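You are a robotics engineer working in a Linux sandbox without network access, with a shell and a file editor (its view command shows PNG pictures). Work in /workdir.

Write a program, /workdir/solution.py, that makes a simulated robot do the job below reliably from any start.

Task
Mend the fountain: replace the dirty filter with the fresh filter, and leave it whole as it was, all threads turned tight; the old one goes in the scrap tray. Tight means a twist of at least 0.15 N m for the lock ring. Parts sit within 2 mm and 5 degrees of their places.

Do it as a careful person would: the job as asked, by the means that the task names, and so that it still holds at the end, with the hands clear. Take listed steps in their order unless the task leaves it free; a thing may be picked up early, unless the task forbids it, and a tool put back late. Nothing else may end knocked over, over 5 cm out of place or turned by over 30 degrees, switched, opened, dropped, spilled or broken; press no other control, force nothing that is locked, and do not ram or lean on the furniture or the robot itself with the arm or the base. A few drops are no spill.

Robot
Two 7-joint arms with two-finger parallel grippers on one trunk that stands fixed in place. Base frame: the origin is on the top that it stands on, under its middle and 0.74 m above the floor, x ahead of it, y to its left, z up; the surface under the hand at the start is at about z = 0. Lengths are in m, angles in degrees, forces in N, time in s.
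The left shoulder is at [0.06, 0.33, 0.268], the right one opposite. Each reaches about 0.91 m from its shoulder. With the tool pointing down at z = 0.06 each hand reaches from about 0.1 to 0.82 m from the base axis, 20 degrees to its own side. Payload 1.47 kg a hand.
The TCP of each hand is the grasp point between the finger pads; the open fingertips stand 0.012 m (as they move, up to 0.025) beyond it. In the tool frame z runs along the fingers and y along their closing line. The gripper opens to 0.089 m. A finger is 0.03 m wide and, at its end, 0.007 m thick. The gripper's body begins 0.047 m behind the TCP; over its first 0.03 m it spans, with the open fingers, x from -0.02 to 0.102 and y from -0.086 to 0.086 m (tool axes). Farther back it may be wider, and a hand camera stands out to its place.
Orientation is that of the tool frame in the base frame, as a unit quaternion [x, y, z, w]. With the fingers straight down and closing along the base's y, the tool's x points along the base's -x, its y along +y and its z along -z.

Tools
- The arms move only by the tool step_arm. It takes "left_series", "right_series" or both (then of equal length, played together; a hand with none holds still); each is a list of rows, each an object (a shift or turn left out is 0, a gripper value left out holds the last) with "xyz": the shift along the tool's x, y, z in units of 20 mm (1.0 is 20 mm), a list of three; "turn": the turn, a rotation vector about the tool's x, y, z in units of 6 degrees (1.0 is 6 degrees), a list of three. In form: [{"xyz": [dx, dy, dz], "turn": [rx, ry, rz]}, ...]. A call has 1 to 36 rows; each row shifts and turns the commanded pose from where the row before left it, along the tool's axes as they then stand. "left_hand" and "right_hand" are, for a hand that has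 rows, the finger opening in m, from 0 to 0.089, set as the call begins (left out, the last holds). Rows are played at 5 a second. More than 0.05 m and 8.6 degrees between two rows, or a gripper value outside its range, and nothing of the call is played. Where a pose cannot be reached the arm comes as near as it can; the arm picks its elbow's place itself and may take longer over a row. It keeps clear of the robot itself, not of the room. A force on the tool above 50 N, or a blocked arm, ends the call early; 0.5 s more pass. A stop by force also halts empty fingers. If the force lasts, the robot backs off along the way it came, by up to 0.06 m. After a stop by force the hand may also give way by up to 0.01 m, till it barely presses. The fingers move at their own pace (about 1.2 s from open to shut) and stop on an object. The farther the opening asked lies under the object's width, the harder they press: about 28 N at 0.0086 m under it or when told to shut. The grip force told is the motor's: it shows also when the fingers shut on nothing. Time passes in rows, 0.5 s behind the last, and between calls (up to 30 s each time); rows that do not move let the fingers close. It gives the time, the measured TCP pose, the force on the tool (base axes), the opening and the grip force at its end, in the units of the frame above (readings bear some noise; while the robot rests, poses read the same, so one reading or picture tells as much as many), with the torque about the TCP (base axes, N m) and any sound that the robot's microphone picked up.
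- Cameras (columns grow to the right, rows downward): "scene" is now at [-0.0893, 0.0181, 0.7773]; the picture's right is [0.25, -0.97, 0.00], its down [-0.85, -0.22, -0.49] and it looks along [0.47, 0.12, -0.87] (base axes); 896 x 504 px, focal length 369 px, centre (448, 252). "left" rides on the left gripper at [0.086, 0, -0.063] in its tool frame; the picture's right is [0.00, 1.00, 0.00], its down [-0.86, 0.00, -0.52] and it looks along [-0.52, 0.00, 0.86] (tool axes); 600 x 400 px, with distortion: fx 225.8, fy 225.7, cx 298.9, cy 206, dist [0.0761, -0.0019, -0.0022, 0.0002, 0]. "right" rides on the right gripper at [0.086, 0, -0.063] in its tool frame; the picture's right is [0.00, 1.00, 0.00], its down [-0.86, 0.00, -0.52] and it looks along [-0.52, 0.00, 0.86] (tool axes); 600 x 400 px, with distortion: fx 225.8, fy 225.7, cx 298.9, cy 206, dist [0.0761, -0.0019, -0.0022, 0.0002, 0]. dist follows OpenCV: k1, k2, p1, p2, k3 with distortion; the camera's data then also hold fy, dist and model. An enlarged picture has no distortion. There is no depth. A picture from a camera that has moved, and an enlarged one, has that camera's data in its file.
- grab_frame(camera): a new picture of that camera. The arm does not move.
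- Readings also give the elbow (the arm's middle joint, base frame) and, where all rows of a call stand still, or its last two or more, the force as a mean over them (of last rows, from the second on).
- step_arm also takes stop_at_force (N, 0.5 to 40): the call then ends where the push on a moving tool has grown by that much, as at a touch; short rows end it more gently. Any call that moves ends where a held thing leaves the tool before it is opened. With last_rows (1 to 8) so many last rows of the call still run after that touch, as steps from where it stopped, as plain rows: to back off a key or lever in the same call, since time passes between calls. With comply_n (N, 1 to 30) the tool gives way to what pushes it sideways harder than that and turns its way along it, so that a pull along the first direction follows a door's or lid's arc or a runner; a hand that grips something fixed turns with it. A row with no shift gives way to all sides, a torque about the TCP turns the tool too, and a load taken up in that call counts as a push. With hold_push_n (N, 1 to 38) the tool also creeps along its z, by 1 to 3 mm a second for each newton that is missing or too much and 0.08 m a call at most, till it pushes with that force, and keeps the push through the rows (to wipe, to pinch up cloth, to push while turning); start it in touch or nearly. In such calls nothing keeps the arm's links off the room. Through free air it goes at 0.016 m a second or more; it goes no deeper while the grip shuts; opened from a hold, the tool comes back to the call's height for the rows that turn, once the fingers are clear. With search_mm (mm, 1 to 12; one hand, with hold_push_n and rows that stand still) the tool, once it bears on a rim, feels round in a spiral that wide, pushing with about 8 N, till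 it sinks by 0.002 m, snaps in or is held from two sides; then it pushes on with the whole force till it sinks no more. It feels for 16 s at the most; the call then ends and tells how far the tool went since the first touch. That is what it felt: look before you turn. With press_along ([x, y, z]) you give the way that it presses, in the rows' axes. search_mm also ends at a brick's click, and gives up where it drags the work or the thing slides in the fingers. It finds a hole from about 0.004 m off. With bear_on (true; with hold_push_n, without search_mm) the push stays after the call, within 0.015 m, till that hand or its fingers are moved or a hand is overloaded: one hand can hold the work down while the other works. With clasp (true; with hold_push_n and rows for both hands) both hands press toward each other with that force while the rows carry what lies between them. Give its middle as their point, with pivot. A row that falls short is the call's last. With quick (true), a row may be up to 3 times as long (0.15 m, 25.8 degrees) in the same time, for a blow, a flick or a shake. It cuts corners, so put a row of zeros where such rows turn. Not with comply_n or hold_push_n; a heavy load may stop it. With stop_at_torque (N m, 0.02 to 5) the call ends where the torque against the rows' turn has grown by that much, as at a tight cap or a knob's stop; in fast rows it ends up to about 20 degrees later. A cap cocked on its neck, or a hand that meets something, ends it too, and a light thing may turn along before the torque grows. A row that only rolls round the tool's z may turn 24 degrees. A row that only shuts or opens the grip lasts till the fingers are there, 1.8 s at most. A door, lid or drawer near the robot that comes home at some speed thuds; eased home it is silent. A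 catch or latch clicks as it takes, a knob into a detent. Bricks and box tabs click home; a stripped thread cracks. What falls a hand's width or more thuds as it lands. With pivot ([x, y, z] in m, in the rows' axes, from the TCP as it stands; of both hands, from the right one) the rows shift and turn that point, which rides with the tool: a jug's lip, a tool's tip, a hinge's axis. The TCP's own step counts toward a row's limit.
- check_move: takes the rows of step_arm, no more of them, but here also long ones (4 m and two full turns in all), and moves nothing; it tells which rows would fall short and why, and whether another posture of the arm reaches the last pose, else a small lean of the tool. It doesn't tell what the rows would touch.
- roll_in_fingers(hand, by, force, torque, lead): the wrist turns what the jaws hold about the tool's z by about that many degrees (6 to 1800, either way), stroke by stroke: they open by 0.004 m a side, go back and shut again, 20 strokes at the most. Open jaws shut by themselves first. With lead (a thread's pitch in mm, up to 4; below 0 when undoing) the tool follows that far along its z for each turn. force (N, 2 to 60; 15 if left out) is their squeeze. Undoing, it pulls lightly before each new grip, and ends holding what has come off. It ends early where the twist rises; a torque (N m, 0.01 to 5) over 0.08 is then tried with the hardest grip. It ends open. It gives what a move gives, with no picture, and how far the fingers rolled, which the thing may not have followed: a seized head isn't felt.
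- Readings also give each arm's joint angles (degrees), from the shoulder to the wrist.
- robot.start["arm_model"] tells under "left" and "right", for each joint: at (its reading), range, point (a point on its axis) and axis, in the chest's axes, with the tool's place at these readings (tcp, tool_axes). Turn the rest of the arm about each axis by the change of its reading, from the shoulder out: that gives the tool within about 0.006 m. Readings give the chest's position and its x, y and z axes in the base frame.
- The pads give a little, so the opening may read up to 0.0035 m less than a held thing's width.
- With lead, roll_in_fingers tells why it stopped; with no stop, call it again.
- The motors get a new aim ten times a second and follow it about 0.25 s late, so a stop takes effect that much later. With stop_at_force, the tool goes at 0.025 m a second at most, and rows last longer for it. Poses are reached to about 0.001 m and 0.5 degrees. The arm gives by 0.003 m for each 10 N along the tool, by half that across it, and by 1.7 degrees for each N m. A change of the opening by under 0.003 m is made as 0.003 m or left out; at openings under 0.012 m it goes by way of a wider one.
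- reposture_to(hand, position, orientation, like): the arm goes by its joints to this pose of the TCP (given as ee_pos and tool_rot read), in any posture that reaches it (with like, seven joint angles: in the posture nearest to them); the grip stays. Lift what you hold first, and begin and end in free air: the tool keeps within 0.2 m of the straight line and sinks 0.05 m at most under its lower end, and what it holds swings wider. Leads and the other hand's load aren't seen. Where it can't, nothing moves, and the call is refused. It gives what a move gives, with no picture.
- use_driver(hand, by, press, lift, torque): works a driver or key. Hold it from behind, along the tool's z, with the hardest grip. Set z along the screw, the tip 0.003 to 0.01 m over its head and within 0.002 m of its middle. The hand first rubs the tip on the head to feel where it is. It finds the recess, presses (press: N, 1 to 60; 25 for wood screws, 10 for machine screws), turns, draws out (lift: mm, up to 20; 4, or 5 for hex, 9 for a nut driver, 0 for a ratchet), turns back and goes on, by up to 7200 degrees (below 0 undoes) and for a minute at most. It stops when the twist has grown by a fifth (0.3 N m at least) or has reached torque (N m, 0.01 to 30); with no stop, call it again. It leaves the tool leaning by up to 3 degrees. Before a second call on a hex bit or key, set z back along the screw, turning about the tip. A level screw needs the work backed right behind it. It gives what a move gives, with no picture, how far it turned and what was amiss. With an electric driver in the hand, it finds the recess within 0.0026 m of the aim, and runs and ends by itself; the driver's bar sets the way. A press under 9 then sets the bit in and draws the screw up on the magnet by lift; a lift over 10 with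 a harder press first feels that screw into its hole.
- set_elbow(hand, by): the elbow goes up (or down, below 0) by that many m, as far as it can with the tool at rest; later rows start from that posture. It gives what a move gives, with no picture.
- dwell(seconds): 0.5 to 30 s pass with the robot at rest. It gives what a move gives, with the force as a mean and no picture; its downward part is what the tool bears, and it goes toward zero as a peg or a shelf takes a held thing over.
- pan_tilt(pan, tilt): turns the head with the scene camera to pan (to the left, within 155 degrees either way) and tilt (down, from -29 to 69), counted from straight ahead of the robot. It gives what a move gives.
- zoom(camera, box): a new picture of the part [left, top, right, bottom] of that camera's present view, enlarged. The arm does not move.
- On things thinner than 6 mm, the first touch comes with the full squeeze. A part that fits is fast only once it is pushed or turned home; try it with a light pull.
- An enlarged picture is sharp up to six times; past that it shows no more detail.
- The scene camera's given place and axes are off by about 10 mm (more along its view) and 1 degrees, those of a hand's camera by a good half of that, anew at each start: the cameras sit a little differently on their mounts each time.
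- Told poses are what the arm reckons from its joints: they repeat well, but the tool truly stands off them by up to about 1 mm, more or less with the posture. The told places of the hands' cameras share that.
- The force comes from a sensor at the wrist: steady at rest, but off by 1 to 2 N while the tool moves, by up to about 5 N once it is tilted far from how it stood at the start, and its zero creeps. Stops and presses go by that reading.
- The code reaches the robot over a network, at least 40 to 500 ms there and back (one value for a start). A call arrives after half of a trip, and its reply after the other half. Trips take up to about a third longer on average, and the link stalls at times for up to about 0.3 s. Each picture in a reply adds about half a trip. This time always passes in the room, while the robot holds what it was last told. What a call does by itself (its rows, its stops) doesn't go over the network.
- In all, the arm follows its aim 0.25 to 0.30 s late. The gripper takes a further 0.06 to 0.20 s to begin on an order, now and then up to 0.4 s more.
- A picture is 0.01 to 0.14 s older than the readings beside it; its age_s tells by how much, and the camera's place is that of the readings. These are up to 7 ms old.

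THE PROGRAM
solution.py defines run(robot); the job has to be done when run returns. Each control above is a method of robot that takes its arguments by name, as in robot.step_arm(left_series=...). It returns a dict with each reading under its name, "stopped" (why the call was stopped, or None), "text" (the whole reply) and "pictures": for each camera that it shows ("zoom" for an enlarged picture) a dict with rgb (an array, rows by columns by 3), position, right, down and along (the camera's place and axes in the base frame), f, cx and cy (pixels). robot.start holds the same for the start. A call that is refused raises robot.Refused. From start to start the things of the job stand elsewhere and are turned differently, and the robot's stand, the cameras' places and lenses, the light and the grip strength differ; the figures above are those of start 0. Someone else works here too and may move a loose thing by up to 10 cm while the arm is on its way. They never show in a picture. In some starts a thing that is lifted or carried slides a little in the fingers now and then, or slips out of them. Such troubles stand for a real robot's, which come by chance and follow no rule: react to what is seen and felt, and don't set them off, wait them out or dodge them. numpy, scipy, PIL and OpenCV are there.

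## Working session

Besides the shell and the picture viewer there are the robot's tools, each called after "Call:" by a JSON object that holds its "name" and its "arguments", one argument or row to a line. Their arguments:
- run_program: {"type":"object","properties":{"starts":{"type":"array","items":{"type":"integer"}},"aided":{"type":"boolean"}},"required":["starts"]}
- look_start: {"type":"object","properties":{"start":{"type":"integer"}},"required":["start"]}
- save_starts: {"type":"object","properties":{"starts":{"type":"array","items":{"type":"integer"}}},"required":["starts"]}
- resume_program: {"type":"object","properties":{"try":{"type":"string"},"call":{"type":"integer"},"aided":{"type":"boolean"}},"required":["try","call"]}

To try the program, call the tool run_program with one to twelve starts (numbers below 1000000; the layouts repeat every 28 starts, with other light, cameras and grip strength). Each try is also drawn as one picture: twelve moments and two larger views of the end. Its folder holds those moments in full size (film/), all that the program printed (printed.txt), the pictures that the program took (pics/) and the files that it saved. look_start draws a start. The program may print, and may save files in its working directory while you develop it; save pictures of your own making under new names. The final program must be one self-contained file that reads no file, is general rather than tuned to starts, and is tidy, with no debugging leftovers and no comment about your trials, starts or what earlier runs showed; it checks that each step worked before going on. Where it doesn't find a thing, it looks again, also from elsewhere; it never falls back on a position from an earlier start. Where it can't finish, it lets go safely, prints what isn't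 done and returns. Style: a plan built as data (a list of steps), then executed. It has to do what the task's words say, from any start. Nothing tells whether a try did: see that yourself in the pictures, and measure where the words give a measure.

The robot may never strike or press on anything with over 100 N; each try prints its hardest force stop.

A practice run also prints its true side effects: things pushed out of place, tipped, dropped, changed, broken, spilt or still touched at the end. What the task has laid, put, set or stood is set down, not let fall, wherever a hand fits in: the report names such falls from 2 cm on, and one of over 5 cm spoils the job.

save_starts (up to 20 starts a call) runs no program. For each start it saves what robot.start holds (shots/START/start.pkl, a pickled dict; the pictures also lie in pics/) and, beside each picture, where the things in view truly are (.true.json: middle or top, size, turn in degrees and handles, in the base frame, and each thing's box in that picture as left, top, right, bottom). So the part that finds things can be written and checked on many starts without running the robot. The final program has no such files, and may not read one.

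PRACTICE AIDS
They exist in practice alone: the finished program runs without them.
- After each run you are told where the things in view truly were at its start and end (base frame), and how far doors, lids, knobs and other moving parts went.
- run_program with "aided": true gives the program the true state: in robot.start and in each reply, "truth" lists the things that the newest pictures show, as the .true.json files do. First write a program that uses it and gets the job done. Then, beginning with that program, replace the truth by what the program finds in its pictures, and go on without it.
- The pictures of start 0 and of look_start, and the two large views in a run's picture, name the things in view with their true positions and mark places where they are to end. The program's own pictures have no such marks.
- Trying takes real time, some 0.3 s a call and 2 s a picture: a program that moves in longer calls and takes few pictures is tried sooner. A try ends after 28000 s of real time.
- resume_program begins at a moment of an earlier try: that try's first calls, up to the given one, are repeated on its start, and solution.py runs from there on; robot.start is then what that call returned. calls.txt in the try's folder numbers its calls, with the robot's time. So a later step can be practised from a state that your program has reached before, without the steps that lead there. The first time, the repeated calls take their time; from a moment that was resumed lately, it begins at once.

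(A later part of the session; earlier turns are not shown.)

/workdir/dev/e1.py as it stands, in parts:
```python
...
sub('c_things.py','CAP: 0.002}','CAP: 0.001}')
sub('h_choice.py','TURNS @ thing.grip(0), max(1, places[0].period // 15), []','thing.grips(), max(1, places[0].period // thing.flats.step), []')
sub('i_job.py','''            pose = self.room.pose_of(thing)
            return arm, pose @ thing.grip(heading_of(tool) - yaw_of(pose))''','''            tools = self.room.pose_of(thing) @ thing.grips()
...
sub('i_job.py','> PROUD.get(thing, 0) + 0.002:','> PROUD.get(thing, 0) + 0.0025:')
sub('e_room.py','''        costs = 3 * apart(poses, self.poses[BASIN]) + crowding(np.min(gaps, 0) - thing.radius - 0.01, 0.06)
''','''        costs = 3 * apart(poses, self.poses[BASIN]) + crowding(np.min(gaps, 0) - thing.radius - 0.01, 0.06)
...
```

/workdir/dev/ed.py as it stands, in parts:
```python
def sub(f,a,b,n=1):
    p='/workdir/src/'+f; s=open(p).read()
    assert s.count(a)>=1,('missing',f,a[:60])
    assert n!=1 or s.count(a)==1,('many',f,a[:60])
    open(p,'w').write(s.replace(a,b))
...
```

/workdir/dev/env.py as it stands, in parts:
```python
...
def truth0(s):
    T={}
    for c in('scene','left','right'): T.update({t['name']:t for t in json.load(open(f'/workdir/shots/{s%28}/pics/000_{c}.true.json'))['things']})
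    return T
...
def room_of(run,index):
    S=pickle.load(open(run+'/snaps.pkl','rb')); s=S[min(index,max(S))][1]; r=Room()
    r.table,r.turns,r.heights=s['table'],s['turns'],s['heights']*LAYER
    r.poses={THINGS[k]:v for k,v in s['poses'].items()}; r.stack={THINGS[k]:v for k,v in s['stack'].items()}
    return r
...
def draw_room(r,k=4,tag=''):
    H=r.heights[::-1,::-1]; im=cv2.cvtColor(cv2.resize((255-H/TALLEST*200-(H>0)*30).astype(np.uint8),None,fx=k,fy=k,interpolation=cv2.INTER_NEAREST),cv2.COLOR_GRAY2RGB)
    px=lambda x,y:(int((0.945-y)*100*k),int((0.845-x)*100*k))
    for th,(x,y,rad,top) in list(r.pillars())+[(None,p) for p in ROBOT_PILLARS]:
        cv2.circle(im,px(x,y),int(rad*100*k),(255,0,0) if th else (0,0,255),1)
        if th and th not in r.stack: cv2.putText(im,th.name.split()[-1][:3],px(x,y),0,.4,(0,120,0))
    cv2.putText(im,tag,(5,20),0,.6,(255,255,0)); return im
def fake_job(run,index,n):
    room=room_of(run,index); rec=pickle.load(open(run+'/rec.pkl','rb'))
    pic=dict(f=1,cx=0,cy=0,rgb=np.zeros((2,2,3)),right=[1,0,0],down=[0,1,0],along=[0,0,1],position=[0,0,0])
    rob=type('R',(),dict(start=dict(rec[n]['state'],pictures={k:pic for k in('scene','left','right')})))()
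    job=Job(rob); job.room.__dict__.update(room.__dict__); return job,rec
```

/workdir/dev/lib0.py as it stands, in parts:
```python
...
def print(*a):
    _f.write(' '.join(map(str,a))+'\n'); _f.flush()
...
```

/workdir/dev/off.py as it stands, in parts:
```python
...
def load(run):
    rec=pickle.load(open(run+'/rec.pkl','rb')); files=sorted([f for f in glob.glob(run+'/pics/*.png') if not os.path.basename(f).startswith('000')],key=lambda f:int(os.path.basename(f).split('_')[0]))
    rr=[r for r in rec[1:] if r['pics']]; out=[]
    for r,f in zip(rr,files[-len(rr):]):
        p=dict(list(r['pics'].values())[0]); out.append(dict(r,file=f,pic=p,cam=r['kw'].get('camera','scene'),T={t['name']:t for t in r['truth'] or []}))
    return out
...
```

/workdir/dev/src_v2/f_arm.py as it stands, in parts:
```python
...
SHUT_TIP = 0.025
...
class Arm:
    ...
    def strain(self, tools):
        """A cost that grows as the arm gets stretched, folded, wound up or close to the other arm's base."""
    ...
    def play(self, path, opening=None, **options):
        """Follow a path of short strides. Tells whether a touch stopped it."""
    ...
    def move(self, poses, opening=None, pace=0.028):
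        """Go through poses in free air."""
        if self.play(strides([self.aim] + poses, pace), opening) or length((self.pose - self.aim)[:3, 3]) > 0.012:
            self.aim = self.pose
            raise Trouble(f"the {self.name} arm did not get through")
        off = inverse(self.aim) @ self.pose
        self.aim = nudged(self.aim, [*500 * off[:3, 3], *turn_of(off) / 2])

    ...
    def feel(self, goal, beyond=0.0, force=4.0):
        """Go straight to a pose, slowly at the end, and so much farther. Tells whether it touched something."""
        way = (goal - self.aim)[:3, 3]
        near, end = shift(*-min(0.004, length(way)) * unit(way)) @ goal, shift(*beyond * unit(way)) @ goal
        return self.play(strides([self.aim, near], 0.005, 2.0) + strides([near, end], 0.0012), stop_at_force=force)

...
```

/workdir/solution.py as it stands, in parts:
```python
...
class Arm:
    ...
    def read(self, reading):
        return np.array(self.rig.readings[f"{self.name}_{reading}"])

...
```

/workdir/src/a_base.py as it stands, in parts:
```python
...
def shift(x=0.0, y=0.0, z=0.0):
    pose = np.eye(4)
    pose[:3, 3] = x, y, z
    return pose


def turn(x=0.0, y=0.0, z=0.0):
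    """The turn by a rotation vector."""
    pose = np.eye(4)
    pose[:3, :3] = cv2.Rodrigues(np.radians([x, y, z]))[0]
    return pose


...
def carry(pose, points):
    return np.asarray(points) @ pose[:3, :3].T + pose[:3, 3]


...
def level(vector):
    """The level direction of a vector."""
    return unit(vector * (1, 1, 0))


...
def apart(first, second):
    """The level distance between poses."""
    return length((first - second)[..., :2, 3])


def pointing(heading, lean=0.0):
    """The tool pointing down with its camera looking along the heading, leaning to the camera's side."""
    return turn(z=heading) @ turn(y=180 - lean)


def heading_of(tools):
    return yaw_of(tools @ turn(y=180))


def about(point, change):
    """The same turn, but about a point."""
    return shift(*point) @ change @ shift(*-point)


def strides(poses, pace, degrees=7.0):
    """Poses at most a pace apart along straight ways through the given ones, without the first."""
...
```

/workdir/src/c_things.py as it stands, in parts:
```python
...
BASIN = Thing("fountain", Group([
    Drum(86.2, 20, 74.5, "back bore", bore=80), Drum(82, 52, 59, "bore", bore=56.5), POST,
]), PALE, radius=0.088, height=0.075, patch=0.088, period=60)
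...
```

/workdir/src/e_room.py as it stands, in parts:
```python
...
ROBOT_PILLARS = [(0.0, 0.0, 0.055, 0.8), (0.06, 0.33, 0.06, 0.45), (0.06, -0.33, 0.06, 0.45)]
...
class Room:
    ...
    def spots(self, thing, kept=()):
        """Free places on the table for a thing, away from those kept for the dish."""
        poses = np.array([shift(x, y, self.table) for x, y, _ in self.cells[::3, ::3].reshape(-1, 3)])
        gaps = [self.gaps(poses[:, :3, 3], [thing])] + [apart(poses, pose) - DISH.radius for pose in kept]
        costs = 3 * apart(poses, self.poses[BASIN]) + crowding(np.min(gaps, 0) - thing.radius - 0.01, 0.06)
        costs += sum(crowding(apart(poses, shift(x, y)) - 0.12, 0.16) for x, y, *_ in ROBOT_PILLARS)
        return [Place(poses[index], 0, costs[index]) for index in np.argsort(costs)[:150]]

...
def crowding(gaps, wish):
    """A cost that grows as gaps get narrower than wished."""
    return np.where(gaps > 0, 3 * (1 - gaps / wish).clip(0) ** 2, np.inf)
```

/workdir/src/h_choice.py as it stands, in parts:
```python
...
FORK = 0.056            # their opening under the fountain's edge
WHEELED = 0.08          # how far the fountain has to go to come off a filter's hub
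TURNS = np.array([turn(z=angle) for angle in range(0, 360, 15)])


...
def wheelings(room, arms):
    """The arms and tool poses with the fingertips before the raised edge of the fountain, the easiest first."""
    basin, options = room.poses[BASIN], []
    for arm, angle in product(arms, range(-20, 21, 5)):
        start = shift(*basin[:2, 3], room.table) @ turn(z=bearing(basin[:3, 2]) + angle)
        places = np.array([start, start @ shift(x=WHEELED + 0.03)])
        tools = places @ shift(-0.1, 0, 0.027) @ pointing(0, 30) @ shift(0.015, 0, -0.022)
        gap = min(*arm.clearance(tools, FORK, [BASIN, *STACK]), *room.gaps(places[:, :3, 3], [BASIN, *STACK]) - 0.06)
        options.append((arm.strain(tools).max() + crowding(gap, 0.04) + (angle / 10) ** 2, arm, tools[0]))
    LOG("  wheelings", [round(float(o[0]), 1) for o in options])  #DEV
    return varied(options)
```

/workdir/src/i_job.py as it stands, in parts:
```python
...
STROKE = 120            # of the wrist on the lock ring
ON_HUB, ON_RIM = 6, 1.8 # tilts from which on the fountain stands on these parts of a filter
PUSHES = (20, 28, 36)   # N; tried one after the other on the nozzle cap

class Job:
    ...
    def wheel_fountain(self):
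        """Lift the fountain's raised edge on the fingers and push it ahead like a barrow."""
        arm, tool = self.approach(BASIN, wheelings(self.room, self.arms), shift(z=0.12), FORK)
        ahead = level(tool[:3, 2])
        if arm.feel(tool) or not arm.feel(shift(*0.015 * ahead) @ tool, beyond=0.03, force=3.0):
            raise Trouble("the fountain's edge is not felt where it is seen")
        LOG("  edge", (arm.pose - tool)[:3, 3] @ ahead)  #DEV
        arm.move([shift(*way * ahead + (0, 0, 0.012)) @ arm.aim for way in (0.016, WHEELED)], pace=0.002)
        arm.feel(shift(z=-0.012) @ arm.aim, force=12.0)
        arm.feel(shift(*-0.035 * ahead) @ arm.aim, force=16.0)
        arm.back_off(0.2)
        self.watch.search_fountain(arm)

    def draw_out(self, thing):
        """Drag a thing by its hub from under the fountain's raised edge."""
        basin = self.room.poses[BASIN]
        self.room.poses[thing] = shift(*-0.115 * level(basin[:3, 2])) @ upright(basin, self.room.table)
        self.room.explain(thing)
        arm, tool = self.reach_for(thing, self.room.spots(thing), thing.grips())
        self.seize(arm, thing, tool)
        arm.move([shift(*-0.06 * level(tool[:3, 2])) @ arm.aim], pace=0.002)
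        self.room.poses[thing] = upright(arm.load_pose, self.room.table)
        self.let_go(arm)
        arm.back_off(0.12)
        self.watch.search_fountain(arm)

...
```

```bash
cd /workdir && cat src/g_watch.py && cat dev/proxy.py && cat dev/last.sh dev/exp.sh && python3 -c "import pyflakes; print(pyflakes.__version__)"
```

```text
# ---------------------------------------------------------------- finding and measuring

# Shares of a shape's edges that have to match.
SURE = 0.55
LIKELY = 0.42
PERHAPS = 0.3


def outline(pose, radius, *heights):
    return carry(pose, np.concatenate([circle(radius, z)[0] for z in heights]))


class Watch:
    """Keeps the room up to date from what the three cameras see."""

    def __init__(self, rig, room, arms):
        self.room, self.arms, self.head = room, arms, Camera(rig, "scene")
        self.overviews, self.sightings = [], []

    def look_round(self, first=None):
        """Wide views of the table: from the first arm where it is, from the head, and from both hands."""
        if first:
            yield first.camera.wide()
        for arm in self.arms:
            arm.stand_by()
        yield self.head.wide()
        for arm in self.arms:
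            for angle in (50, 0, -50):
                if arm.travel(arm.lookout(angle)):
                    yield arm.camera.wide()
            arm.stand_by()

    def survey(self):
        self.overviews = []
        for wide in self.look_round():
            self.overviews.append(wide)
            self.room.carve(wide)
            if not self.sightings and (view := self.spot_fountain(wide)):
                self.sight(view)
        if not self.sightings:
            raise Trouble("the fountain is not to be seen")

    def search_fountain(self, arm=None):
        if not any(map(self.spot_fountain, self.look_round(arm))):
            raise Trouble("the fountain is not to be seen")

    def spot_fountain(self, wide):
        """Find the fountain by its flower or its brim, however it is tilted. Gives the close view of it."""
        mark = FLOWER if CAP in self.room.stack else BRIM
        tilts = [turn(*around(tilt, angle)) for tilt, count in ((0, 1), (5, 6), (10, 12), (14, 18))
                 for angle in range(0, 360, 360 // count)]
        for spot in islice(wide.patches(mark, self.room.table + mark.seat), 3):
            view = wide.camera.close_up(outline(shift(*spot[:2], self.room.table), 0.11, 0.07, 0.14)).past_load()
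            top = view.fit(mark.shape, spins(mark, shift(*spot)), spread(0.024), LYING)[1]
            if self.fit_fountain(view, top @ tilts @ shift(z=-mark.seat), spread(0.006)):
                return view
        return None

    def fit_fountain(self, view, guesses, offsets):
        quality, pose = view.fit(self.room.fountain(set(self.room.stack) - {STEM}), guesses, offsets, FREE, 0.003)
        LOG("  sight", view.camera.name, round(quality, 2), pose[:3, 3], round(tilt_of(pose), 1)); CMP(BASIN, pose)  #DEV
        if quality > SURE:
            self.room.poses[BASIN] = pose
            self.room.explain(BASIN)
        return quality > SURE

    def sight(self, view):
        """Work out from this view of the fountain and all earlier ones where it and the cameras truly are."""
        pose = self.room.poses[BASIN]
        self.sightings.append((view, inverse(view.pose) @ pose))
        cameras = [self.head] + [arm.camera for arm in self.arms]
        marks = np.vstack([around(0.07, np.arange(0, 360, 90), 0.08), around(0.03, np.arange(0, 360, 120), 0.15)])

        def misfit(changes):
            errors = dict(zip(cameras, changes[6:].reshape(3, 6)))
            rays = [unit(carry(inverse(nudged(view.told, errors[view.camera])) @ nudged(pose, changes[:6]), marks))
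                    - unit(carry(seen, marks)) for view, seen in self.sightings]
            return np.concatenate([np.ravel(rays) / 0.002, changes[6:] / np.tile([7, 7, 12, 0.6, 0.6, 0.6], 3)])

        changes = least_squares(misfit, np.zeros(24)).x.reshape(4, 6)
        for camera, change in zip(cameras, changes[1:]):
            camera.error = nudged(np.eye(4), change)
        self.room.poses[BASIN] = nudged(pose, changes[0])
        self.changes = changes  #DEV

    def calibrate(self):
        """Look at the fountain with each hand from sides that differ as much as can be."""
        for arm in self.arms:
            arm.other.stand_by()
            middle = shift(*carry(self.room.poses[BASIN], (0, 0, 0.11)))
            tools = np.array([middle @ pointing(heading, lean) @ shift(z=-0.14)
                              for heading in range(0, 360, 20) for lean in (-25, 0, 25)])
            costs = arm.strain(tools) + crowding(arm.clearance(tools, WIDE_OPEN), 0.03)
            novelty, count = np.full(len(tools), 2.0), 0
            while count < 4 and costs.min() < np.inf:
                best = np.argmax(novelty - costs)
                costs[best] = np.inf
                if arm.travel(tools[best], WIDE_OPEN):
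                    view = arm.camera.close_up(self.fountain_outline(0.02))
                    self.room.carve(view)
                    offsets = np.vstack([spread(0.03, 0.003) + (0, 0, z) for z in np.linspace(-0.024, 0.024, 7)])
                    if self.fit_fountain(view, [self.room.poses[BASIN]], offsets):
                        self.sight(view)
                        count += 1
                    changes = (tools - tools[best])[:, :3, :3]
                    novelty = np.minimum(novelty, length(changes[:, :, 1]) + 2 * length(changes[:, 2]))
        if len(self.sightings) < 4:
            raise Trouble("the fountain could not be seen from enough sides")
        self.room.table = outline(self.room.poses[BASIN], BASIN_FOOT, 0.0)[:, 2].min()
        LOG("  calibrated", self.changes[1:].round(2), "table", self.room.table); CMP(BASIN, self.room.poses[BASIN])  #DEV

    def fountain_outline(self, margin):
        pose = self.room.poses[BASIN]
        return np.vstack([outline(pose, BASIN.radius + margin, 0.08), outline(pose, 0.02 + margin, 0.17)])

    def past_fountain(self, view):
        return view.past_load().behind(Group([BASIN.shape, self.room.fountain()]), self.room.poses[BASIN])

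    def spot(self, view, thing):
        """The best fit of a thing lying anywhere on the table in a view."""
        view, table = self.past_fountain(view), self.room.table
        fits = [view.fit(thing.shape, spins(thing, shift(*spot[:2], table)), spread(0.02, 0.003), LYING, 0.003)
                for spot in islice(view.patches(thing, table + thing.height / 2), 4)]
        return max([fit for fit in fits if view.has_colour(thing, fit[1])], key=first_of, default=(0.0, None))

    def find(self, thing):
        quality, pose = max((self.spot(view, thing) for view in self.overviews), key=first_of)
        LOG("  find", thing.name, round(quality, 2))  #DEV
        if quality < SURE:
            self.search(thing)
        else:
            self.room.poses[thing] = pose
        self.room.explain(thing)
        CMP(thing, self.room.poses[thing])  #DEV

    def search(self, thing, arm=None):
        """Look for a thing from one place after another."""
        self.room.poses.pop(thing, None)
        for wide in self.look_round(arm):
            quality, pose = self.spot(wide, thing)
            LOG("  search", thing.name, wide.camera.name, round(quality, 2))  #DEV
            if quality > PERHAPS and self.measure(wide.camera, thing, pose):
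                return
        raise Trouble(f"the {thing.name} is not to be seen")

    def measure(self, camera, thing, guess):
        """Fit a thing that lies near a guessed pose. Tells whether it is there."""
        view = self.past_fountain(camera.close_up(outline(guess, max(thing.radius + 0.02, 0.06), 0.0, thing.height)))
        quality, pose = view.fit(thing.shape, spins(thing, guess), spread(0.016), LYING)
        if quality < SURE:
            quality, pose = view.refine(thing.shape, pose, FREE)
        LOG("  measure", thing.name, round(quality, 2), view.has_colour(thing, pose)); CMP(thing, pose)  #DEV
        if quality < SURE or not view.has_colour(thing, pose):
            return False
        self.room.poses[thing] = upright(pose, guess[2, 3])
        return True

    def measure_fountain(self, view):
        """Fit the fountain as a whole, and then without the discs, which may sit off its axis."""
        basin = self.room.poses[BASIN]
        quality, pose = view.fit(self.room.fountain(), spins(BASIN, basin), spread(0.016), LYING)
        LOG("  fountain", round(quality, 2)); CMP(BASIN, pose)  #DEV
        if quality < LIKELY:
            raise Trouble("the fountain is not where it was")
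        pose = pose @ turn(z=yaw_of(basin) - yaw_of(pose))
        pose = view.refine(self.room.fountain([RING, STEM, PETALS, CAP]), pose, CENTRED, widths=(0.0005, 0.0003))[1]
        self.room.poses[BASIN] = shift(*carry(pose, (0, 0, 0.12))) @ turn(z=yaw_of(basin)) @ shift(z=-0.12)
        CMP(BASIN, self.room.poses[BASIN])  #DEV

    def measure_on_post(self, arm, thing):
        """See where the fountain stands, and how its top part sits on it. Gives its height above its seat."""
        view = arm.camera.close_up(self.fountain_outline(0.005))
        self.measure_fountain(view)
        basin = self.room.poses[BASIN]
        view = view.behind(self.room.fountain(set(self.room.stack) - {thing}), basin)
        quality, pose = view.fit(thing.shape, spins(thing, self.room.pose_of(thing)), spread(0.002), STRUNG)
        LOG("  on post", thing.name, round(quality, 2), view.has_colour(thing, pose), ((inverse(basin) @ pose)[:3, 3] * 1000 - (0, 0, thing.seat * 1000)).round(1), round(tilt_of(pose), 1)); CMP(thing, pose)  #DEV
        if quality < LIKELY or not view.has_colour(thing, pose):
            raise Trouble(f"the {thing.name} is not on the post")
        self.room.stack[thing] = shift(z=self.room.stack[thing][2, 3]) @ turn(z=yaw_of(pose) - yaw_of(basin))
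        return pose[2, 3] - basin[2, 3] - thing.seat

    def measure_load(self, arm, also=np.zeros((0, 3))):
        """See how the thing sits in the fingers. Gives the view past it."""
        thing, guess = arm.load, arm.load_pose
        view = arm.camera.close_up(np.vstack([outline(guess, max(thing.radius + 0.02, 0.06), 0.0, thing.height), also]))
        pads = carry(guess, (0, 0, thing.hold))
        guesses = [about(pads, turn(*angle * arm.pose[:3, 1])) @ guess for angle in range(-24, 25, 8)]
        slid = view.fit(thing.shape, guesses, spread(0.012, axes=arm.pose[:3, ::2].T), SLID)
        held = view.refine(thing.shape, guess, HELD, widths=(0.001, 0.0005, 0.0003))
        quality, pose = held if held[0] > slid[0] - 0.08 else slid
        LOG("  load", arm.name, thing.name, round(slid[0], 2), round(held[0], 2), ((inverse(arm.pose) @ (pose - guess))[:3, 3] * 1000).round(1), turn_of(inverse(arm.pose) @ pose @ inverse(guess) @ arm.pose).round(1)); CMP(thing, pose)  #DEV
        if quality > LIKELY:
            arm.grip = inverse(pose) @ arm.pose
        return view.past_load()


# ======== development wrapper (not part of the final program) ========
import pickle as _pk, traceback as _tb, time as _time
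_log = open('log.txt', 'w')
def LOG(*a):
    _log.write(' '.join(str(np.round(x, 4).tolist()) if isinstance(x, (np.ndarray, float)) else str(x) for x in a) + '\n'); _log.flush()
class _Proxy:
    def __init__(s, robot):
        s._r = robot; s.Refused = robot.Refused; s.start = robot.start; s.rec = []; s.state = {}; s.n = 0; s.truth = {}; s.real = {}; s.snaps = {}
        s._note('start', {}, robot.start)
    def _note(s, name, kw, r):
        if 'time' in r: s.state = {k: v for k, v in r.items() if k.startswith(('left_', 'right_', 'time'))}
        for t in r.get('truth') or []: s.truth[t['name']] = dict(t, n=s.n)
        pics = {c: {k: v for k, v in p.items() if k != 'rgb'} for c, p in r['pictures'].items()}
        extra = {k: v for k, v in r.items() if not (k.startswith(('left_', 'right_', 'chest', 'head', 'stopped ')) or k in ('text', 'time', 'truth', 'pictures', 'arm_model') or 'joints allow' in k) and v}
        s.rec.append(dict(n=s.n, name=name, kw={k: (len(v) if 'series' in k else v) for k, v in kw.items()}, state=s.state, truth=r.get('truth'), pics=pics, extra=extra, text=r.get('text')))
        if r.get('heard'): LOG('  HEARD', r['heard'], f'[{s.n}]')
        if r.get('stopped') and name == 'step_arm' and 'stop_at_force' not in kw: LOG('  STOPPED', f'[{s.n}]', r['stopped'])
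    def __getattr__(s, name):
        def call(**kw):
            t0 = _time.time(); s.n += 1
            try: r = getattr(s._r, name)(**kw)
            except s.Refused as e:
                LOG('REFUSED', name, e); raise
            k = s.real.setdefault(name, [0, 0]); k[0] += 1; k[1] = round(k[1] + _time.time() - t0, 1)
            s._note(name, kw, r); return r
        return call
_run = run
def run(robot):
    global PROXY
    PROXY = _Proxy(robot); t0 = _time.time()
    try: _run(PROXY)
    except Exception: LOG(_tb.format_exc()); raise
    finally:
        LOG('real', round(_time.time() - t0), 'cpu', round(_time.process_time()), PROXY.real)
        _pk.dump(PROXY.rec, open('rec.pkl', 'wb')); _pk.dump(PROXY.snaps, open('snaps.pkl', 'wb'))
def SNAP(job):
    r = job.room; cams = [job.watch.head] + [a.camera for a in job.arms]
    return dict(table=r.table, poses={t.name: p for t, p in r.poses.items()}, stack={t.name: p for t, p in r.stack.items()}, turns=dict(r.turns),
                heights=(r.heights / LAYER).round().astype(np.uint8), cams=[(c.lens, c.size, c.mount, c.error) for c in cams], heard=job.rig.heard)
def STEP(job, index):
    LOG(f"[{PROXY.n}] t={job.rig.readings['time']}", index, PLAN[index].title)
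    PROXY.snaps[index] = (PROXY.n, SNAP(job))
def CMP(thing, pose):
    t = PROXY.truth.get({'fountain': 'fountain basin'}.get(thing.name, thing.name))
    if t is None or pose is None: return LOG('      vs truth', f'[{PROXY.n}]')
    c = carry(pose, (0, 0, 0.08 if thing is BASIN else thing.height / 2))
    LOG('      vs truth', '' if t['n'] == PROXY.n else '(old)', ((c - t['centre']) * 1000).round(1), round(float(wrap(yaw_of(pose) - t['yaw'], thing.period))) if thing.period else '', 'tilt', t['tilt'], f'[{PROXY.n}]')
def RESTORE(robot, run, index):
    """A job as it stood at the beginning of a step of an earlier try."""
    s = _pk.loads(_SNAPS)[index][1]; things = {t.name: t for t in STACK + [FRESH_FILTER, BASIN, TRAY]}
    fake = dict(f=1, cx=0, cy=0, rgb=np.zeros((2, 2, 3)), right=[1, 0, 0], down=[0, 1, 0], along=[0, 0, 1], position=[0, 0, 0])
    robot.start = dict(robot.start, pictures={n: fake for n in ('scene', 'left', 'right')})
    if 'left_ee_pos' not in robot.start: robot.start = dict(robot.dwell(seconds=0.5), pictures=robot.start['pictures'])
    job = Job(robot); r = job.room
    r.table, r.turns, r.heights = s['table'], s['turns'], s['heights'] * LAYER
    r.poses = {things[k]: v for k, v in s['poses'].items()}; r.stack = {things[k]: v for k, v in s['stack'].items()}
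    for c, v in zip([job.watch.head] + [a.camera for a in job.arms], s['cams']): c.lens, c.size, c.mount, c.error = v
    job.rig.heard = s['heard']
    return job
def TRUTH(job, cam, *names):
    r = job.rig.call('grab_frame', camera=cam)
    LOG('   truth', *[f"{t['name']} {np.round(np.array(t['centre']) * 1000).tolist()} y{t['yaw']} t{t['tilt']};" for t in r['truth'] if any(n in t['name'] for n in names) and 'centre' in t])
def STATE(arm, tag=''):
    LOG(tag, 'p', (arm.pose[:3, 3] * 1000).round(1), 'F', arm.read('contact_force'), 'T', arm.read('ft_torque'), 'w', round(arm.opening * 1000, 1), str(arm.rig.readings.get('stopped') or '')[:90])
#!/bin/bash
d=$(ls -d /workdir/runs/* | tail -1); cat $d/log.txt | sed 's/fountain basin//; s/fresh filter//; s/stopped in row.*//; s/\.0\b//g; s/, /,/g' | tr '\n' '~' | sed 's/~   truth/ /g' | tr '~' '\n' | cut -c1-220
#!/bin/bash
# dev/exp.sh RUN file.py : builds solution.py with an experiment that defines _run(robot); RESTORE uses RUN's snapshots
cd /workdir
cat src/*.py dev/proxy.py > solution.py
python3 - "$1" >> solution.py <<'P'
import sys,zlib,base64
print('import zlib as _z, base64 as _b\n_SNAPS = _z.decompress(_b.b64decode(%r))'%base64.b64encode(zlib.compress(open(sys.argv[1]+'/snaps.pkl','rb').read())))
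P
cat "$2" >> solution.py; python3 -m py_compile solution.pyTraceback (most recent call last):
  File "<string>", line 1, in <module>
    import pyflakes; print(pyflakes.__version__)
    ^^^^^^^^^^^^^^^
ModuleNotFoundError: No module named 'pyflakes'
```

```bash
cd /workdir && cat > dev/lint.py <<'P'
import sys, ast, builtins, symtable
src=open(sys.argv[1]).read(); tree=ast.parse(src)
top=symtable.symtable(src,'s','exec')
defined={s.get_name() for s in top.get_symbols() if s.is_assigned() or s.is_imported() or s.is_namespace()}|set(dir(builtins))|{'PROXY','_SNAPS'}
used=set()
def walk(t):
    for s in t.get_symbols():
        if s.is_referenced() and (s.is_global() or t is top):
            used.add(s.get_name())
            if s.get_name() not in defined: print('UNDEFINED',s.get_name(),'in',t.get_name())
        if t.get_type()=='function' and s.is_local() and not s.is_referenced() and not s.get_name().startswith(('_','.')) and s.get_name()!='self':
            if not any(s.get_name() in [x.get_name() for x in c.get_symbols()] for c in t.get_children()) and len(sys.argv)>2: print('unused local',s.get_name(),'in',t.get_name())
    for c in t.get_children(): walk(c)
walk(top)
attrs={n.attr for n in ast.walk(tree) if isinstance(n,ast.Attribute)}
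members={}
for c in tree.body:
    if isinstance(c,ast.ClassDef):
        m={f.name for f in c.body if isinstance(f,ast.FunctionDef)}|{f.target.id for f in c.body if isinstance(f,ast.AnnAssign)}
        m|={n.attr for n in ast.walk(c) if isinstance(n,ast.Attribute) and isinstance(n.ctx,ast.Store)}
        members[c.name]=m
        for n in ast.walk(c):
            if isinstance(n,ast.Attribute) and isinstance(n.value,ast.Name) and n.value.id=='self' and n.attr not in m and not n.attr.startswith('_'): print('NO MEMBER',c.name,n.attr,n.lineno)
kinds=dict(arm='Arm',other='Arm',room='Room',watch='Watch',view='View',wide='View',thing='Thing',load='Thing',camera='Camera',rig='Rig',job='Job',Job='Job',head='Camera')
for n in ast.walk(tree):
    if isinstance(n,ast.Attribute):
        b=n.value.id if isinstance(n.value,ast.Name) else n.value.attr if isinstance(n.value,ast.Attribute) else None
        if b in kinds and n.attr not in members[kinds[b]]: print('NO MEMBER',b,n.attr,n.lineno)
if len(sys.argv)>2:
    print('unused globals',sorted(defined-used-set(dir(builtins))-{'PROXY','_SNAPS','run'}))
    print('unused members',[(c,x) for c,m in members.items() for x in m if x not in attrs and not x.startswith('__')])
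    print('long lines',[i+1 for i,l in enumerate(src.split('\n')) if len(l)>120])
P
cat > build.sh <<'P'
#!/bin/bash
# ./build.sh dev|final
cd /workdir
if [ "$1" = final ]; then cat src/*.py | grep -v '#DEV$' > solution.py; python3 dev/lint.py solution.py all; else cat src/*.py dev/proxy.py > solution.py; python3 dev/lint.py solution.py; fi
python3 -c "import os; os.chdir('/tmp'); exec(open('/workdir/solution.py').read())" && wc -l solution.py
P
echo 'python3 dev/lint.py solution.py' >> dev/exp.sh
./build.sh final; cat dev/ed.py; cat dev/env.py; ls runs | tail -20
```

```text
unused local circles in __init__
unused local eye in edges
unused local left in edges
unused local right in edges
unused local top in edges
unused local shape in wreath
unused local frame in wreath
unused local tip in fingers
unused local picture in told_pose
unused local slack in fit
unused local pose in spins
unused local things in fountain
unused local ignored in gaps
unused local pose in under
unused local height in arc
unused local out in arc
unused local radius in outline
unused local errors in misfit
unused local middle in calibrate
unused local pads in measure_load
UNDEFINED PRYING in pry_cap
unused globals ['DISH_FLOOR']
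unused members []
long lines []
1423 solution.py
def sub(f,a,b,n=1):
    p='/workdir/src/'+f; s=open(p).read()
    assert s.count(a)>=1,('missing',f,a[:60])
    assert n!=1 or s.count(a)==1,('many',f,a[:60])
    open(p,'w').write(s.replace(a,b))
def span(f,a,b,new):
    p='/workdir/src/'+f; s=open(p).read(); i=s.index(a); j=s.index(b,i+1) if b else len(s)
    open(p,'w').write(s[:i]+new+s[j:])
import glob as _g
LOG=print
for _f in sorted(_g.glob('/workdir/src/*.py')): exec(compile(open(_f).read(),_f,'exec'))
exec(open('/workdir/dev/off.py').read())
def view_of(r,err=np.eye(4)):
    h=r['cam']; p=picture(r)
    return View(p,type('C',(),dict(error=err,name=h))(),[] if h=='scene' else [Group([fingers(r['state'][h+'_width'])],tool_of(r['state'],h))])
def big(v,S,P,k=2,im=None,col=(255,0,0)):
    if im is None: im=cv2.resize(v.rgb.astype(np.uint8),None,fx=k,fy=k,interpolation=cv2.INTER_CUBIC)
    return dots(im,(v.project(v.edges(S,P)[0])+0.5)*k-0.5,col)
def truth0(s):
    T={}
    for c in('scene','left','right'): T.update({t['name']:t for t in json.load(open(f'/workdir/shots/{s%28}/pics/000_{c}.true.json'))['things']})
    return T
THINGS={t.name:t for t in STACK+[FRESH_FILTER,BASIN,TRAY]}
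def room_of(run,index):
    S=pickle.load(open(run+'/snaps.pkl','rb')); s=S[min(index,max(S))][1]; r=Room()
    r.table,r.turns,r.heights=s['table'],s['turns'],s['heights']*LAYER
    r.poses={THINGS[k]:v for k,v in s['poses'].items()}; r.stack={THINGS[k]:v for k,v in s['stack'].items()}
    return r
def errs_of(run):
    S=pickle.load(open(run+'/snaps.pkl','rb')); return dict(zip(('scene','left','right'),[c[3] for c in S[max(S)][1]['cams']]))
def draw_room(r,k=4,tag=''):
    H=r.heights[::-1,::-1]; im=cv2.cvtColor(cv2.resize((255-H/TALLEST*200-(H>0)*30).astype(np.uint8),None,fx=k,fy=k,interpolation=cv2.INTER_NEAREST),cv2.COLOR_GRAY2RGB)
    px=lambda x,y:(int((0.945-y)*100*k),int((0.845-x)*100*k))
    for th,(x,y,rad,top) in list(r.pillars())+[(None,p) for p in ROBOT_PILLARS]:
        cv2.circle(im,px(x,y),int(rad*100*k),(255,0,0) if th else (0,0,255),1)
        if th and th not in r.stack: cv2.putText(im,th.name.split()[-1][:3],px(x,y),0,.4,(0,120,0))
    cv2.putText(im,tag,(5,20),0,.6,(255,255,0)); return im
def fake_job(run,index,n):
    room=room_of(run,index); rec=pickle.load(open(run+'/rec.pkl','rb'))
    pic=dict(f=1,cx=0,cy=0,rgb=np.zeros((2,2,3)),right=[1,0,0],down=[0,1,0],along=[0,0,1],position=[0,0,0])
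    rob=type('R',(),dict(start=dict(rec[n]['state'],pictures={k:pic for k in('scene','left','right')})))()
    job=Job(rob); job.room.__dict__.update(room.__dict__); return job,rec
027_start10
027_start13
027_start21
027_start26
027_start4
028_start10
029_start10
030_start10
031_start10
031_start13
031_start14
031_start15
031_start16
031_start17
031_start18
031_start19
031_start22
031_start25
031_start3
031_start4
```

```bash
cd /workdir && grep -v 'vs truth' runs/031_start13/log.txt | cut -c1-200 | tail -40; ls runs/031_start13 runs/031_start13/pics | head -60
```

```text
[0] t=0.0 0 survey the table
  sight scene 0.82 [0.2478, -0.3062, -0.0026] 12.8
[25] t=45.2 1 calibrate the cameras
  sight left 0.77 [0.239, -0.2948, -0.0026] 12.6
  sight left 0.85 [0.2461, -0.2996, -0.0027] 12.1
  sight left 0.79 [0.2449, -0.297, -0.0031] 12.1
  sight left 0.85 [0.2451, -0.2962, 0.0052] 12.5
  sight right 0.77 [0.2423, -0.2937, 0.008] 12.7
  sight right 0.79 [0.2459, -0.2965, 0.0065] 12.3
  sight right 0.85 [0.2463, -0.2958, 0.0057] 12.2
  sight right 0.76 [0.2461, -0.2958, 0.0063] 11.9
  calibrated [[-3.54, -0.75, -5.73, 0.11, -0.3, 0.12], [1.07, 5.78, -7.33, 0.18, 0.77, 0.07], [4.14, -0.88, 1.38, 0.3, 0.08, -0.33]] table -0.0097
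[53] t=105.7 2 find the scrap tray
  find scrap tray 0.76
[53] t=105.7 3 free the fresh filter if the fountain stands on it
  wheelings [inf, inf, inf, inf, inf, inf, inf, inf, inf, inf, inf, inf, inf, inf, inf, inf, 8.9, inf]
  edge 0.0323
  sight right 0.57 [0.2655, -0.223, -0.0034] 4.4
  holds fresh filter [('r', 7.5, 79)] 1
  check right [0.2115, -0.3286, 0.0279] 79 4 right hand would fall short: row 2, 3, 4 (row 2: the arm would meet the robot's body; short by 0.008 m and 0.0 degrees; no clear posture reaches the last p
  check right [0.2115, -0.3286, 0.0279] 79 4 right hand would fall short: row 2, 3, 4 (row 2: the arm would meet the robot's body; short by 0.008 m and 0.0 degrees; no clear posture reaches the last p
TROUBLE [66] no hand can get at the fresh filter 
  holds fresh filter [('r', 7.5, 79)] 1
  check right [0.2115, -0.3286, 0.0279] 79 4 right hand would fall short: row 2, 3, 4 (row 2: the arm would meet the robot's body; short by 0.008 m and 0.0 degrees; no clear posture reaches the last p
  check right [0.2115, -0.3286, 0.0279] 79 4 right hand would fall short: row 2, 3, 4 (row 2: the arm would meet the robot's body; short by 0.008 m and 0.0 degrees; no clear posture reaches the last p
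TROUBLE [70] no hand can get at the fresh filter 
  holds fresh filter [('r', 7.5, 79)] 1
  check right [0.2115, -0.3286, 0.0279] 79 4 right hand would fall short: row 2, 3, 4 (row 2: the arm would meet the robot's body; short by 0.008 m and 0.0 degrees; no clear posture reaches the last p
  check right [0.2115, -0.3286, 0.0279] 79 4 right hand would fall short: row 2, 3, 4 (row 2: the arm would meet the robot's body; short by 0.008 m and 0.0 degrees; no clear posture reaches the last p
TROUBLE [74] no hand can get at the fresh filter 
real 163 cpu 8 {'check_move': [25, 7.8], 'step_arm': [29, 128.1], 'grab_frame': [14, 9.3], 'zoom': [10, 6.0]}
runs/031_start13:
calls.txt
film
film.png
log.txt
pics
printed.txt
rec.pkl
snaps.pkl
solution.py

runs/031_start13/pics:
000_left.json
000_left.png
000_right.json
000_right.png
000_scene.json
000_scene.png
008_scene.json
008_scene.png
009_zoom.json
009_zoom.png
010_left.json
010_left.png
014_left.json
014_left.png
017_left.json
017_left.png
021_right.json
021_right.png
024_right.json
024_right.png
028_right.json
028_right.png
036_zoom.json
036_zoom.png
040_zoom.json
040_zoom.png
043_zoom.json
043_zoom.png
047_zoom.json
047_zoom.png
055_zoom.json
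055_zoom.png
058_zoom.json
058_zoom.png
062_zoom.json
062_zoom.png
066_zoom.json
066_zoom.png
079_right.json
079_right.png
080_zoom.json
080_zoom.png
083_left.json
083_left.png
084_right.json
084_right.png
087_left.json
087_left.png
```

View /workdir/runs/031_start13/film.png

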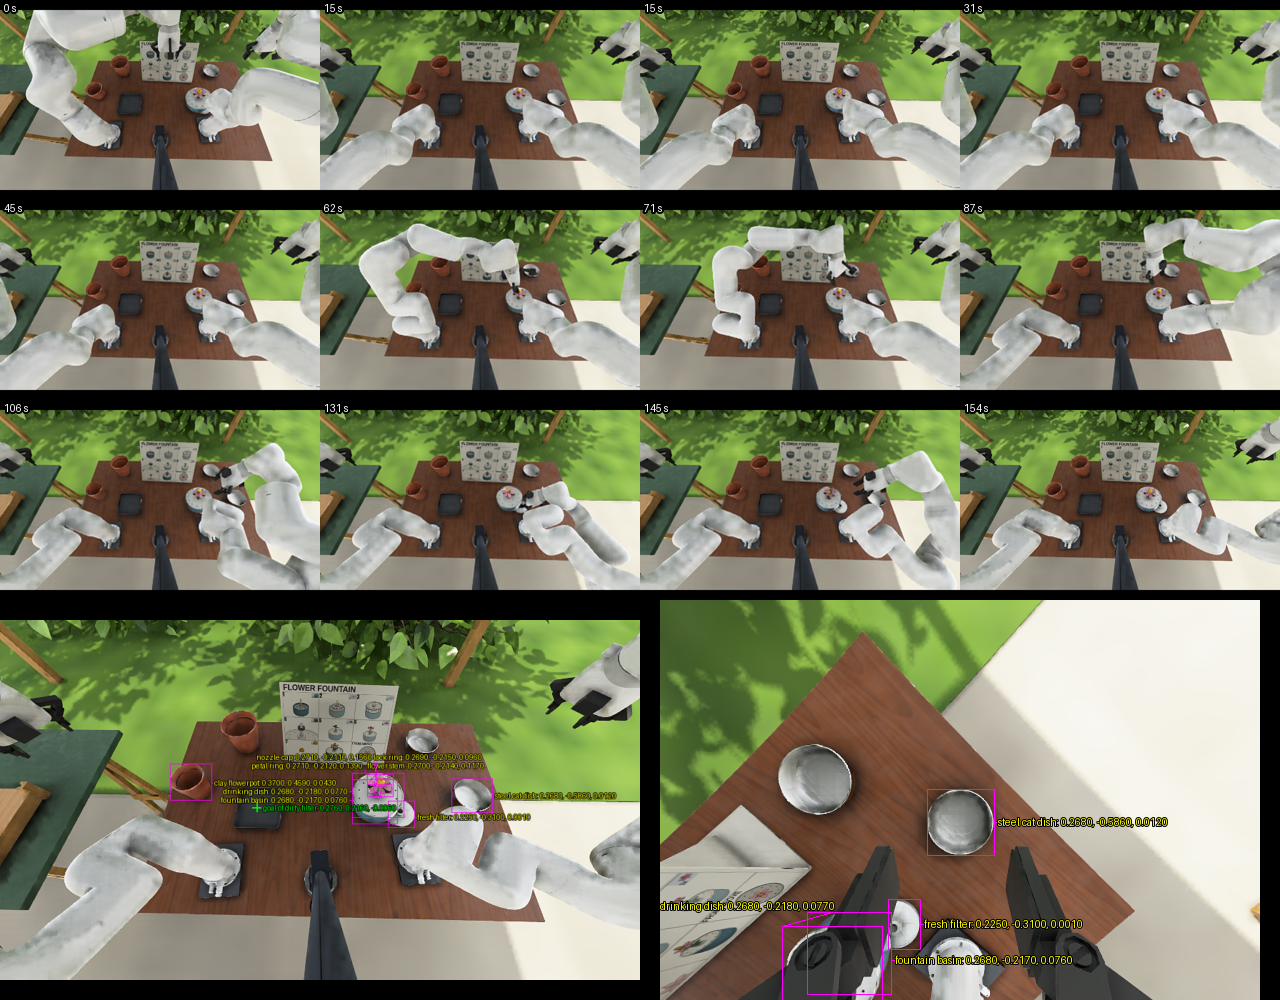

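```bash
cd /workdir && sed -i 's/if not any(s.get_name() in \[x.get_name() for x in c.get_symbols()\] for c in t.get_children()) and len(sys.argv)>2: print.*/pass/' dev/lint.py && cat > /tmp/t.py <<'P'
exec(open('/workdir/dev/env.py').read())
for s in (4,10,13,21):
    T=truth0(s)
    print(s,[(k,T[k].get('centre'),T[k].get('tilt')) for k in T if k in('fountain basin','fresh filter')])
for run in ('031_start13','031_start10','031_start4'):
    rec=pickle.load(open(f'runs/{run}/rec.pkl','rb'))
    last=None
    for r in rec:
        for t in r['truth'] or []:
            if t['name']=='fresh filter' and t['centre']!=last:
                last=t['centre']; print(run,r['n'],last,[ (u['centre'],u['tilt']) for u in r['truth'] if u['name']=='fountain basin'])
ims=[draw_room(room_of('runs/'+r,3),4,r) for r in ('031_start13','031_start10','031_start4')]
cv2.imwrite('dev/m.jpg',np.vstack([i[60:420] for i in ims])[...,::-1])
P
python3 /tmp/t.py; python3 dev/rec.py runs/031_start13 55 63 | cut -c1-200
```

```text
4 [('fountain basin', [0.27, -0.171, 0.079], 4), ('fresh filter', [0.245, -0.281, 0.008], 3)]
10 [('fountain basin', [0.158, -0.599, 0.093], 13), ('fresh filter', [0.145, -0.658, 0.01], 0)]
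13 [('fountain basin', [0.254, -0.282, 0.084], 12), ('fresh filter', [0.218, -0.335, 0.001], 0)]
21 [('fountain basin', [0.275, -0.196, 0.078], 4), ('fresh filter', [0.247, -0.317, 0.006], 1)]
031_start13 0 [0.218, -0.335, 0.001] [([0.254, -0.282, 0.084], 12)]
031_start13 58 [0.225, -0.312, 0.001] [([0.267, -0.215, 0.086], 15)]
031_start13 59 [0.229, -0.3, 0.001] [([0.271, -0.203, 0.086], 14)]
031_start13 61 [0.225, -0.31, 0.001] [([0.268, -0.217, 0.076], 4)]
031_start10 0 [0.145, -0.658, 0.01] [([0.158, -0.599, 0.093], 13)]
031_start10 48 [0.145, -0.659, 0.01] [([0.17, -0.536, 0.083], 4)]
031_start10 56 [0.114, -0.709, 0.01] [([0.169, -0.54, 0.079], 0)]
031_start4 0 [0.245, -0.281, 0.008] [([0.27, -0.171, 0.079], 4)]
031_start4 60 [0.245, -0.28, 0.008] [([0.27, -0.171, 0.079], 4)]
031_start4 61 [0.245, -0.281, 0.006] [([0.27, -0.171, 0.08], 4)]
031_start4 62 [0.248, -0.337, 0.006] [([0.267, -0.223, 0.079], 4)]
031_start4 63 [0.248, -0.336, 0.007] [([0.267, -0.223, 0.079], 4)]
031_start4 75 [0.247, -0.336, 0.006] [([0.267, -0.223, 0.079], 4)]
031_start4 76 [0.252, -0.396, 0.006] [([0.267, -0.281, 0.079], 4)]
031_start4 77 [0.252, -0.396, 0.007] [([0.268, -0.281, 0.079], 4)]
031_start4 89 [0.253, -0.396, 0.006] [([0.269, -0.281, 0.079], 4)]
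031_start4 90 [0.257, -0.452, 0.006] [([0.268, -0.335, 0.079], 4)]
031_start4 91 [0.257, -0.452, 0.007] [([0.27, -0.335, 0.079], 4)]
55 step_ r series=8 hand=0.056 p 211.5,-414.9,148.2 z 0.13,0.48,-0.86 yaw 74.3 F 0.0,-0.4,0.0 T 0.05,0.01,0.01 w56.1  
56 step_ r series=28 force=4.0 p 213.0,-414.3,28.5 z 0.13,0.48,-0.86 yaw 74.3 F 0.0,-0.2,0.1 T 0.01,0.02,0.00 w56.1  
57 step_ r series=32 force=3.0 p 221.4,-384.4,27.9 z 0.13,0.48,-0.87 yaw 74.3 F -0.1,-0.6,-0.2 T 0.03,0.03,0.01 w56.1 in row 23 : the force on the tool change 
58 step_ r series=36 p 239.6,-322.0,38.3 z 0.13,0.48,-0.87 yaw 74.2 F -0.9,-5.6,-2.0 T -0.14,0.19,0.05 w56.4  
59 step_ r series=7 p 243.1,-309.7,38.2 z 0.13,0.47,-0.87 yaw 74.2 F -2.5,-7.9,0.7 T -0.15,0.23,0.06 w56.4  
60 step_ r series=6 force=12.0 p 242.3,-309.4,37.3 z 0.12,0.48,-0.87 yaw 74.0 F -2.0,-3.2,3.1 T -0.05,0.40,-0.01 w56.4 in row 3 : the force on the tool changed 
61 step_ r series=11 force=16.0 p 233.2,-343.3,36.8 z 0.13,0.48,-0.87 yaw 74.2 F 0.1,-0.2,-0.1 T 0.03,0.03,0.02 w56.1  
62 step_ r series=34 p 231.7,-342.7,236.7 z 0.13,0.48,-0.87 yaw 74.2 F -0.1,-0.3,-0.2 T 0.03,0.00,0.00 w56.1  
63 grab_ r
```

View /workdir/dev/m.jpg

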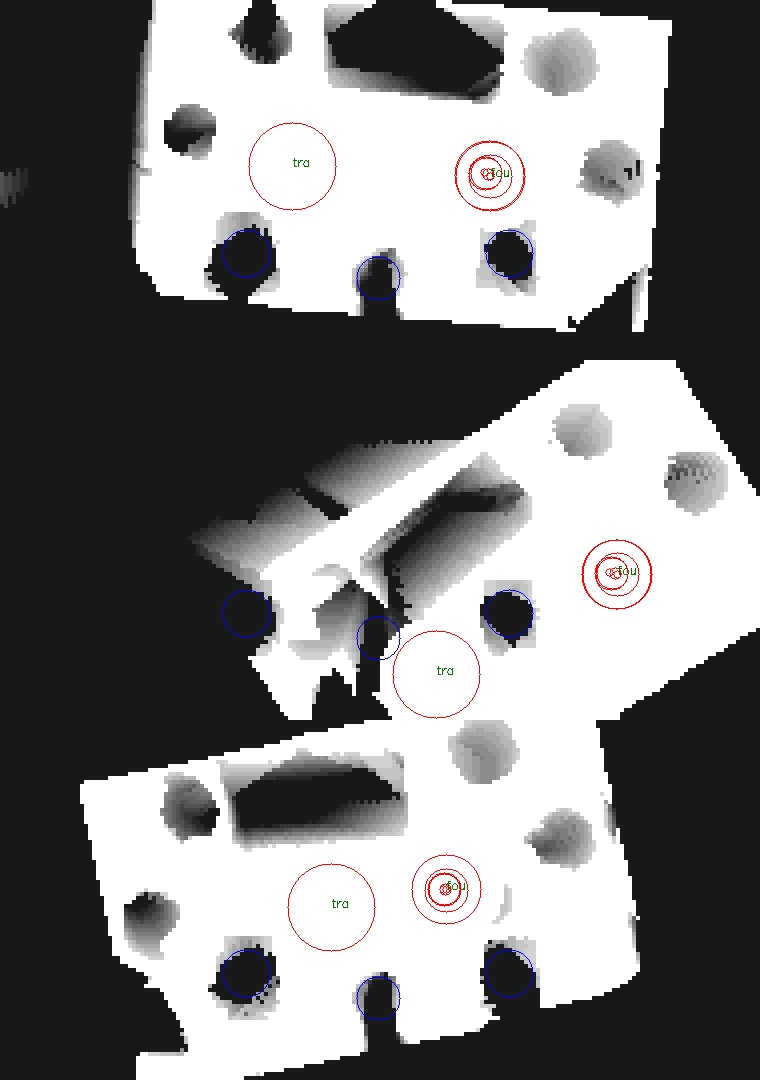

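```bash
cd /workdir && cat > /tmp/e.py <<'P'
exec(open('dev/ed.py').read())
sub('h_choice.py','''WHEELED = 0.08          # how far the fountain has to go to come off a filter's hub
TURNS = np.array([turn(z=angle) for angle in range(0, 360, 15)])
''','''WHEELED = 0.13          # how far the fountain has to go to come clear of a filter
TURNS = np.array([turn(z=angle) for angle in range(0, 360, 15)])
# In the petal ring's frame: the fingertips astride the cap, with their low corner between two petals.
PRYING = TURNS[2::4] @ shift(0.017, 0, 0.002) @ pointing(0, -45) @ shift(0.015, 0, -SHUT_TIP)
''')
sub('h_choice.py','''        options.append((arm.strain(tools).max() + crowding(gap, 0.04) + (angle / 10) ** 2, arm, tools[0]))''',
'''        cost = arm.strain(tools).max() + crowding(gap, 0.04) + cramping(places[1]) + (angle / 10) ** 2
        options.append((cost, arm, tools[0]))''')
sub('e_room.py','''        costs = 3 * apart(poses, self.poses[BASIN]) + crowding(np.min(gaps, 0) - thing.radius - 0.01, 0.06)
        costs += sum(crowding(apart(poses, shift(x, y)) - 0.12, 0.16) for x, y, *_ in ROBOT_PILLARS)
''','''        costs = crowding(np.min(gaps, 0) - thing.radius - 0.01, 0.06) + cramping(poses)
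        costs += 3 * apart(poses, self.poses[BASIN])
''')
open('src/e_room.py','a').write('''

def cramping(poses):
    """A cost that grows as places get close to the robot."""
    return sum(crowding(apart(poses, shift(x, y)) - 0.12, 0.16) for x, y, *_ in ROBOT_PILLARS)
''')
sub('i_job.py','''(0, 0, 0.012)) @ arm.aim for way in (0.016, WHEELED)], pace=0.002)
        arm.feel(shift(z=-0.012) @ arm.aim, force=12.0)''','''(0, 0, 0.018)) @ arm.aim for way in (0.024, WHEELED)], pace=0.002)
        arm.feel(shift(z=-0.026) @ arm.aim, force=16.0)''')
sub('i_job.py','''        arm.move([shift(*-0.06 * level(tool[:3, 2])) @ arm.aim], pace=0.002)
''','''        ahead = level(tool[:3, 2])
        ramp = about(self.room.poses[thing][:3, 3] + thing.radius * ahead, turn(*14 * tool[:3, 1])) @ arm.aim
        arm.play(strides([arm.aim, ramp, shift(*-0.06 * ahead) @ ramp, shift(*-0.06 * ahead) @ arm.aim], 0.002, 2.0))
''')
sub('i_job.py','''"""Drag a thing by its hub from under the fountain's raised edge."""''','''"""Drag a thing from under the fountain's raised edge, tipped so that the fountain slides off it."""''')
sub('i_job.py','''ON_HUB, ON_RIM = 6, 1.8 # tilts from which on the fountain stands on these parts of a filter
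''','''ON_RIM = 1.8            # the fountain's tilt from which on it stands on a filter's rim
ON_HUB = 6              # and on its hub
''')
P
python3 /tmp/e.py && ./build.sh dev && cat > /tmp/t.py <<'P'
exec(open('/workdir/dev/env.py').read())
for run,n in (('031_start13',53),('031_start10',40)):
    job,rec=fake_job('runs/'+run,3,n)
    for a,t in wheelings(job.room,job.arms): print(a.name,t[:3,3].round(3),heading_of(t))
t=pointing(0,30); print(t[:3,2], (turn(*14*t[:3,1])@t)[:3,2], carry(about(np.array([.055,0,0]),turn(*14*t[:3,1])),(0,0,.02)))
P
python3 /tmp/t.py
```

```text
1524 solution.py
  wheelings [inf, inf, inf, inf, inf, inf, inf, inf, inf, inf, inf, inf, inf, inf, inf, inf, inf, inf]
  wheelings [inf, inf, inf, inf, inf, inf, inf, inf, inf, 6.2, 3.8, 1.9, 1.1, 1.2, 2.0, 3.5, 5.1, 7.0]
right [ 0.12 -0.73  0.04] 72.78841526122416
right [ 0.17 -0.74  0.04] 97.78841526122416
[ 0.5   0.   -0.87] [ 0.28  0.   -0.96] [0.01 0.   0.03]
```

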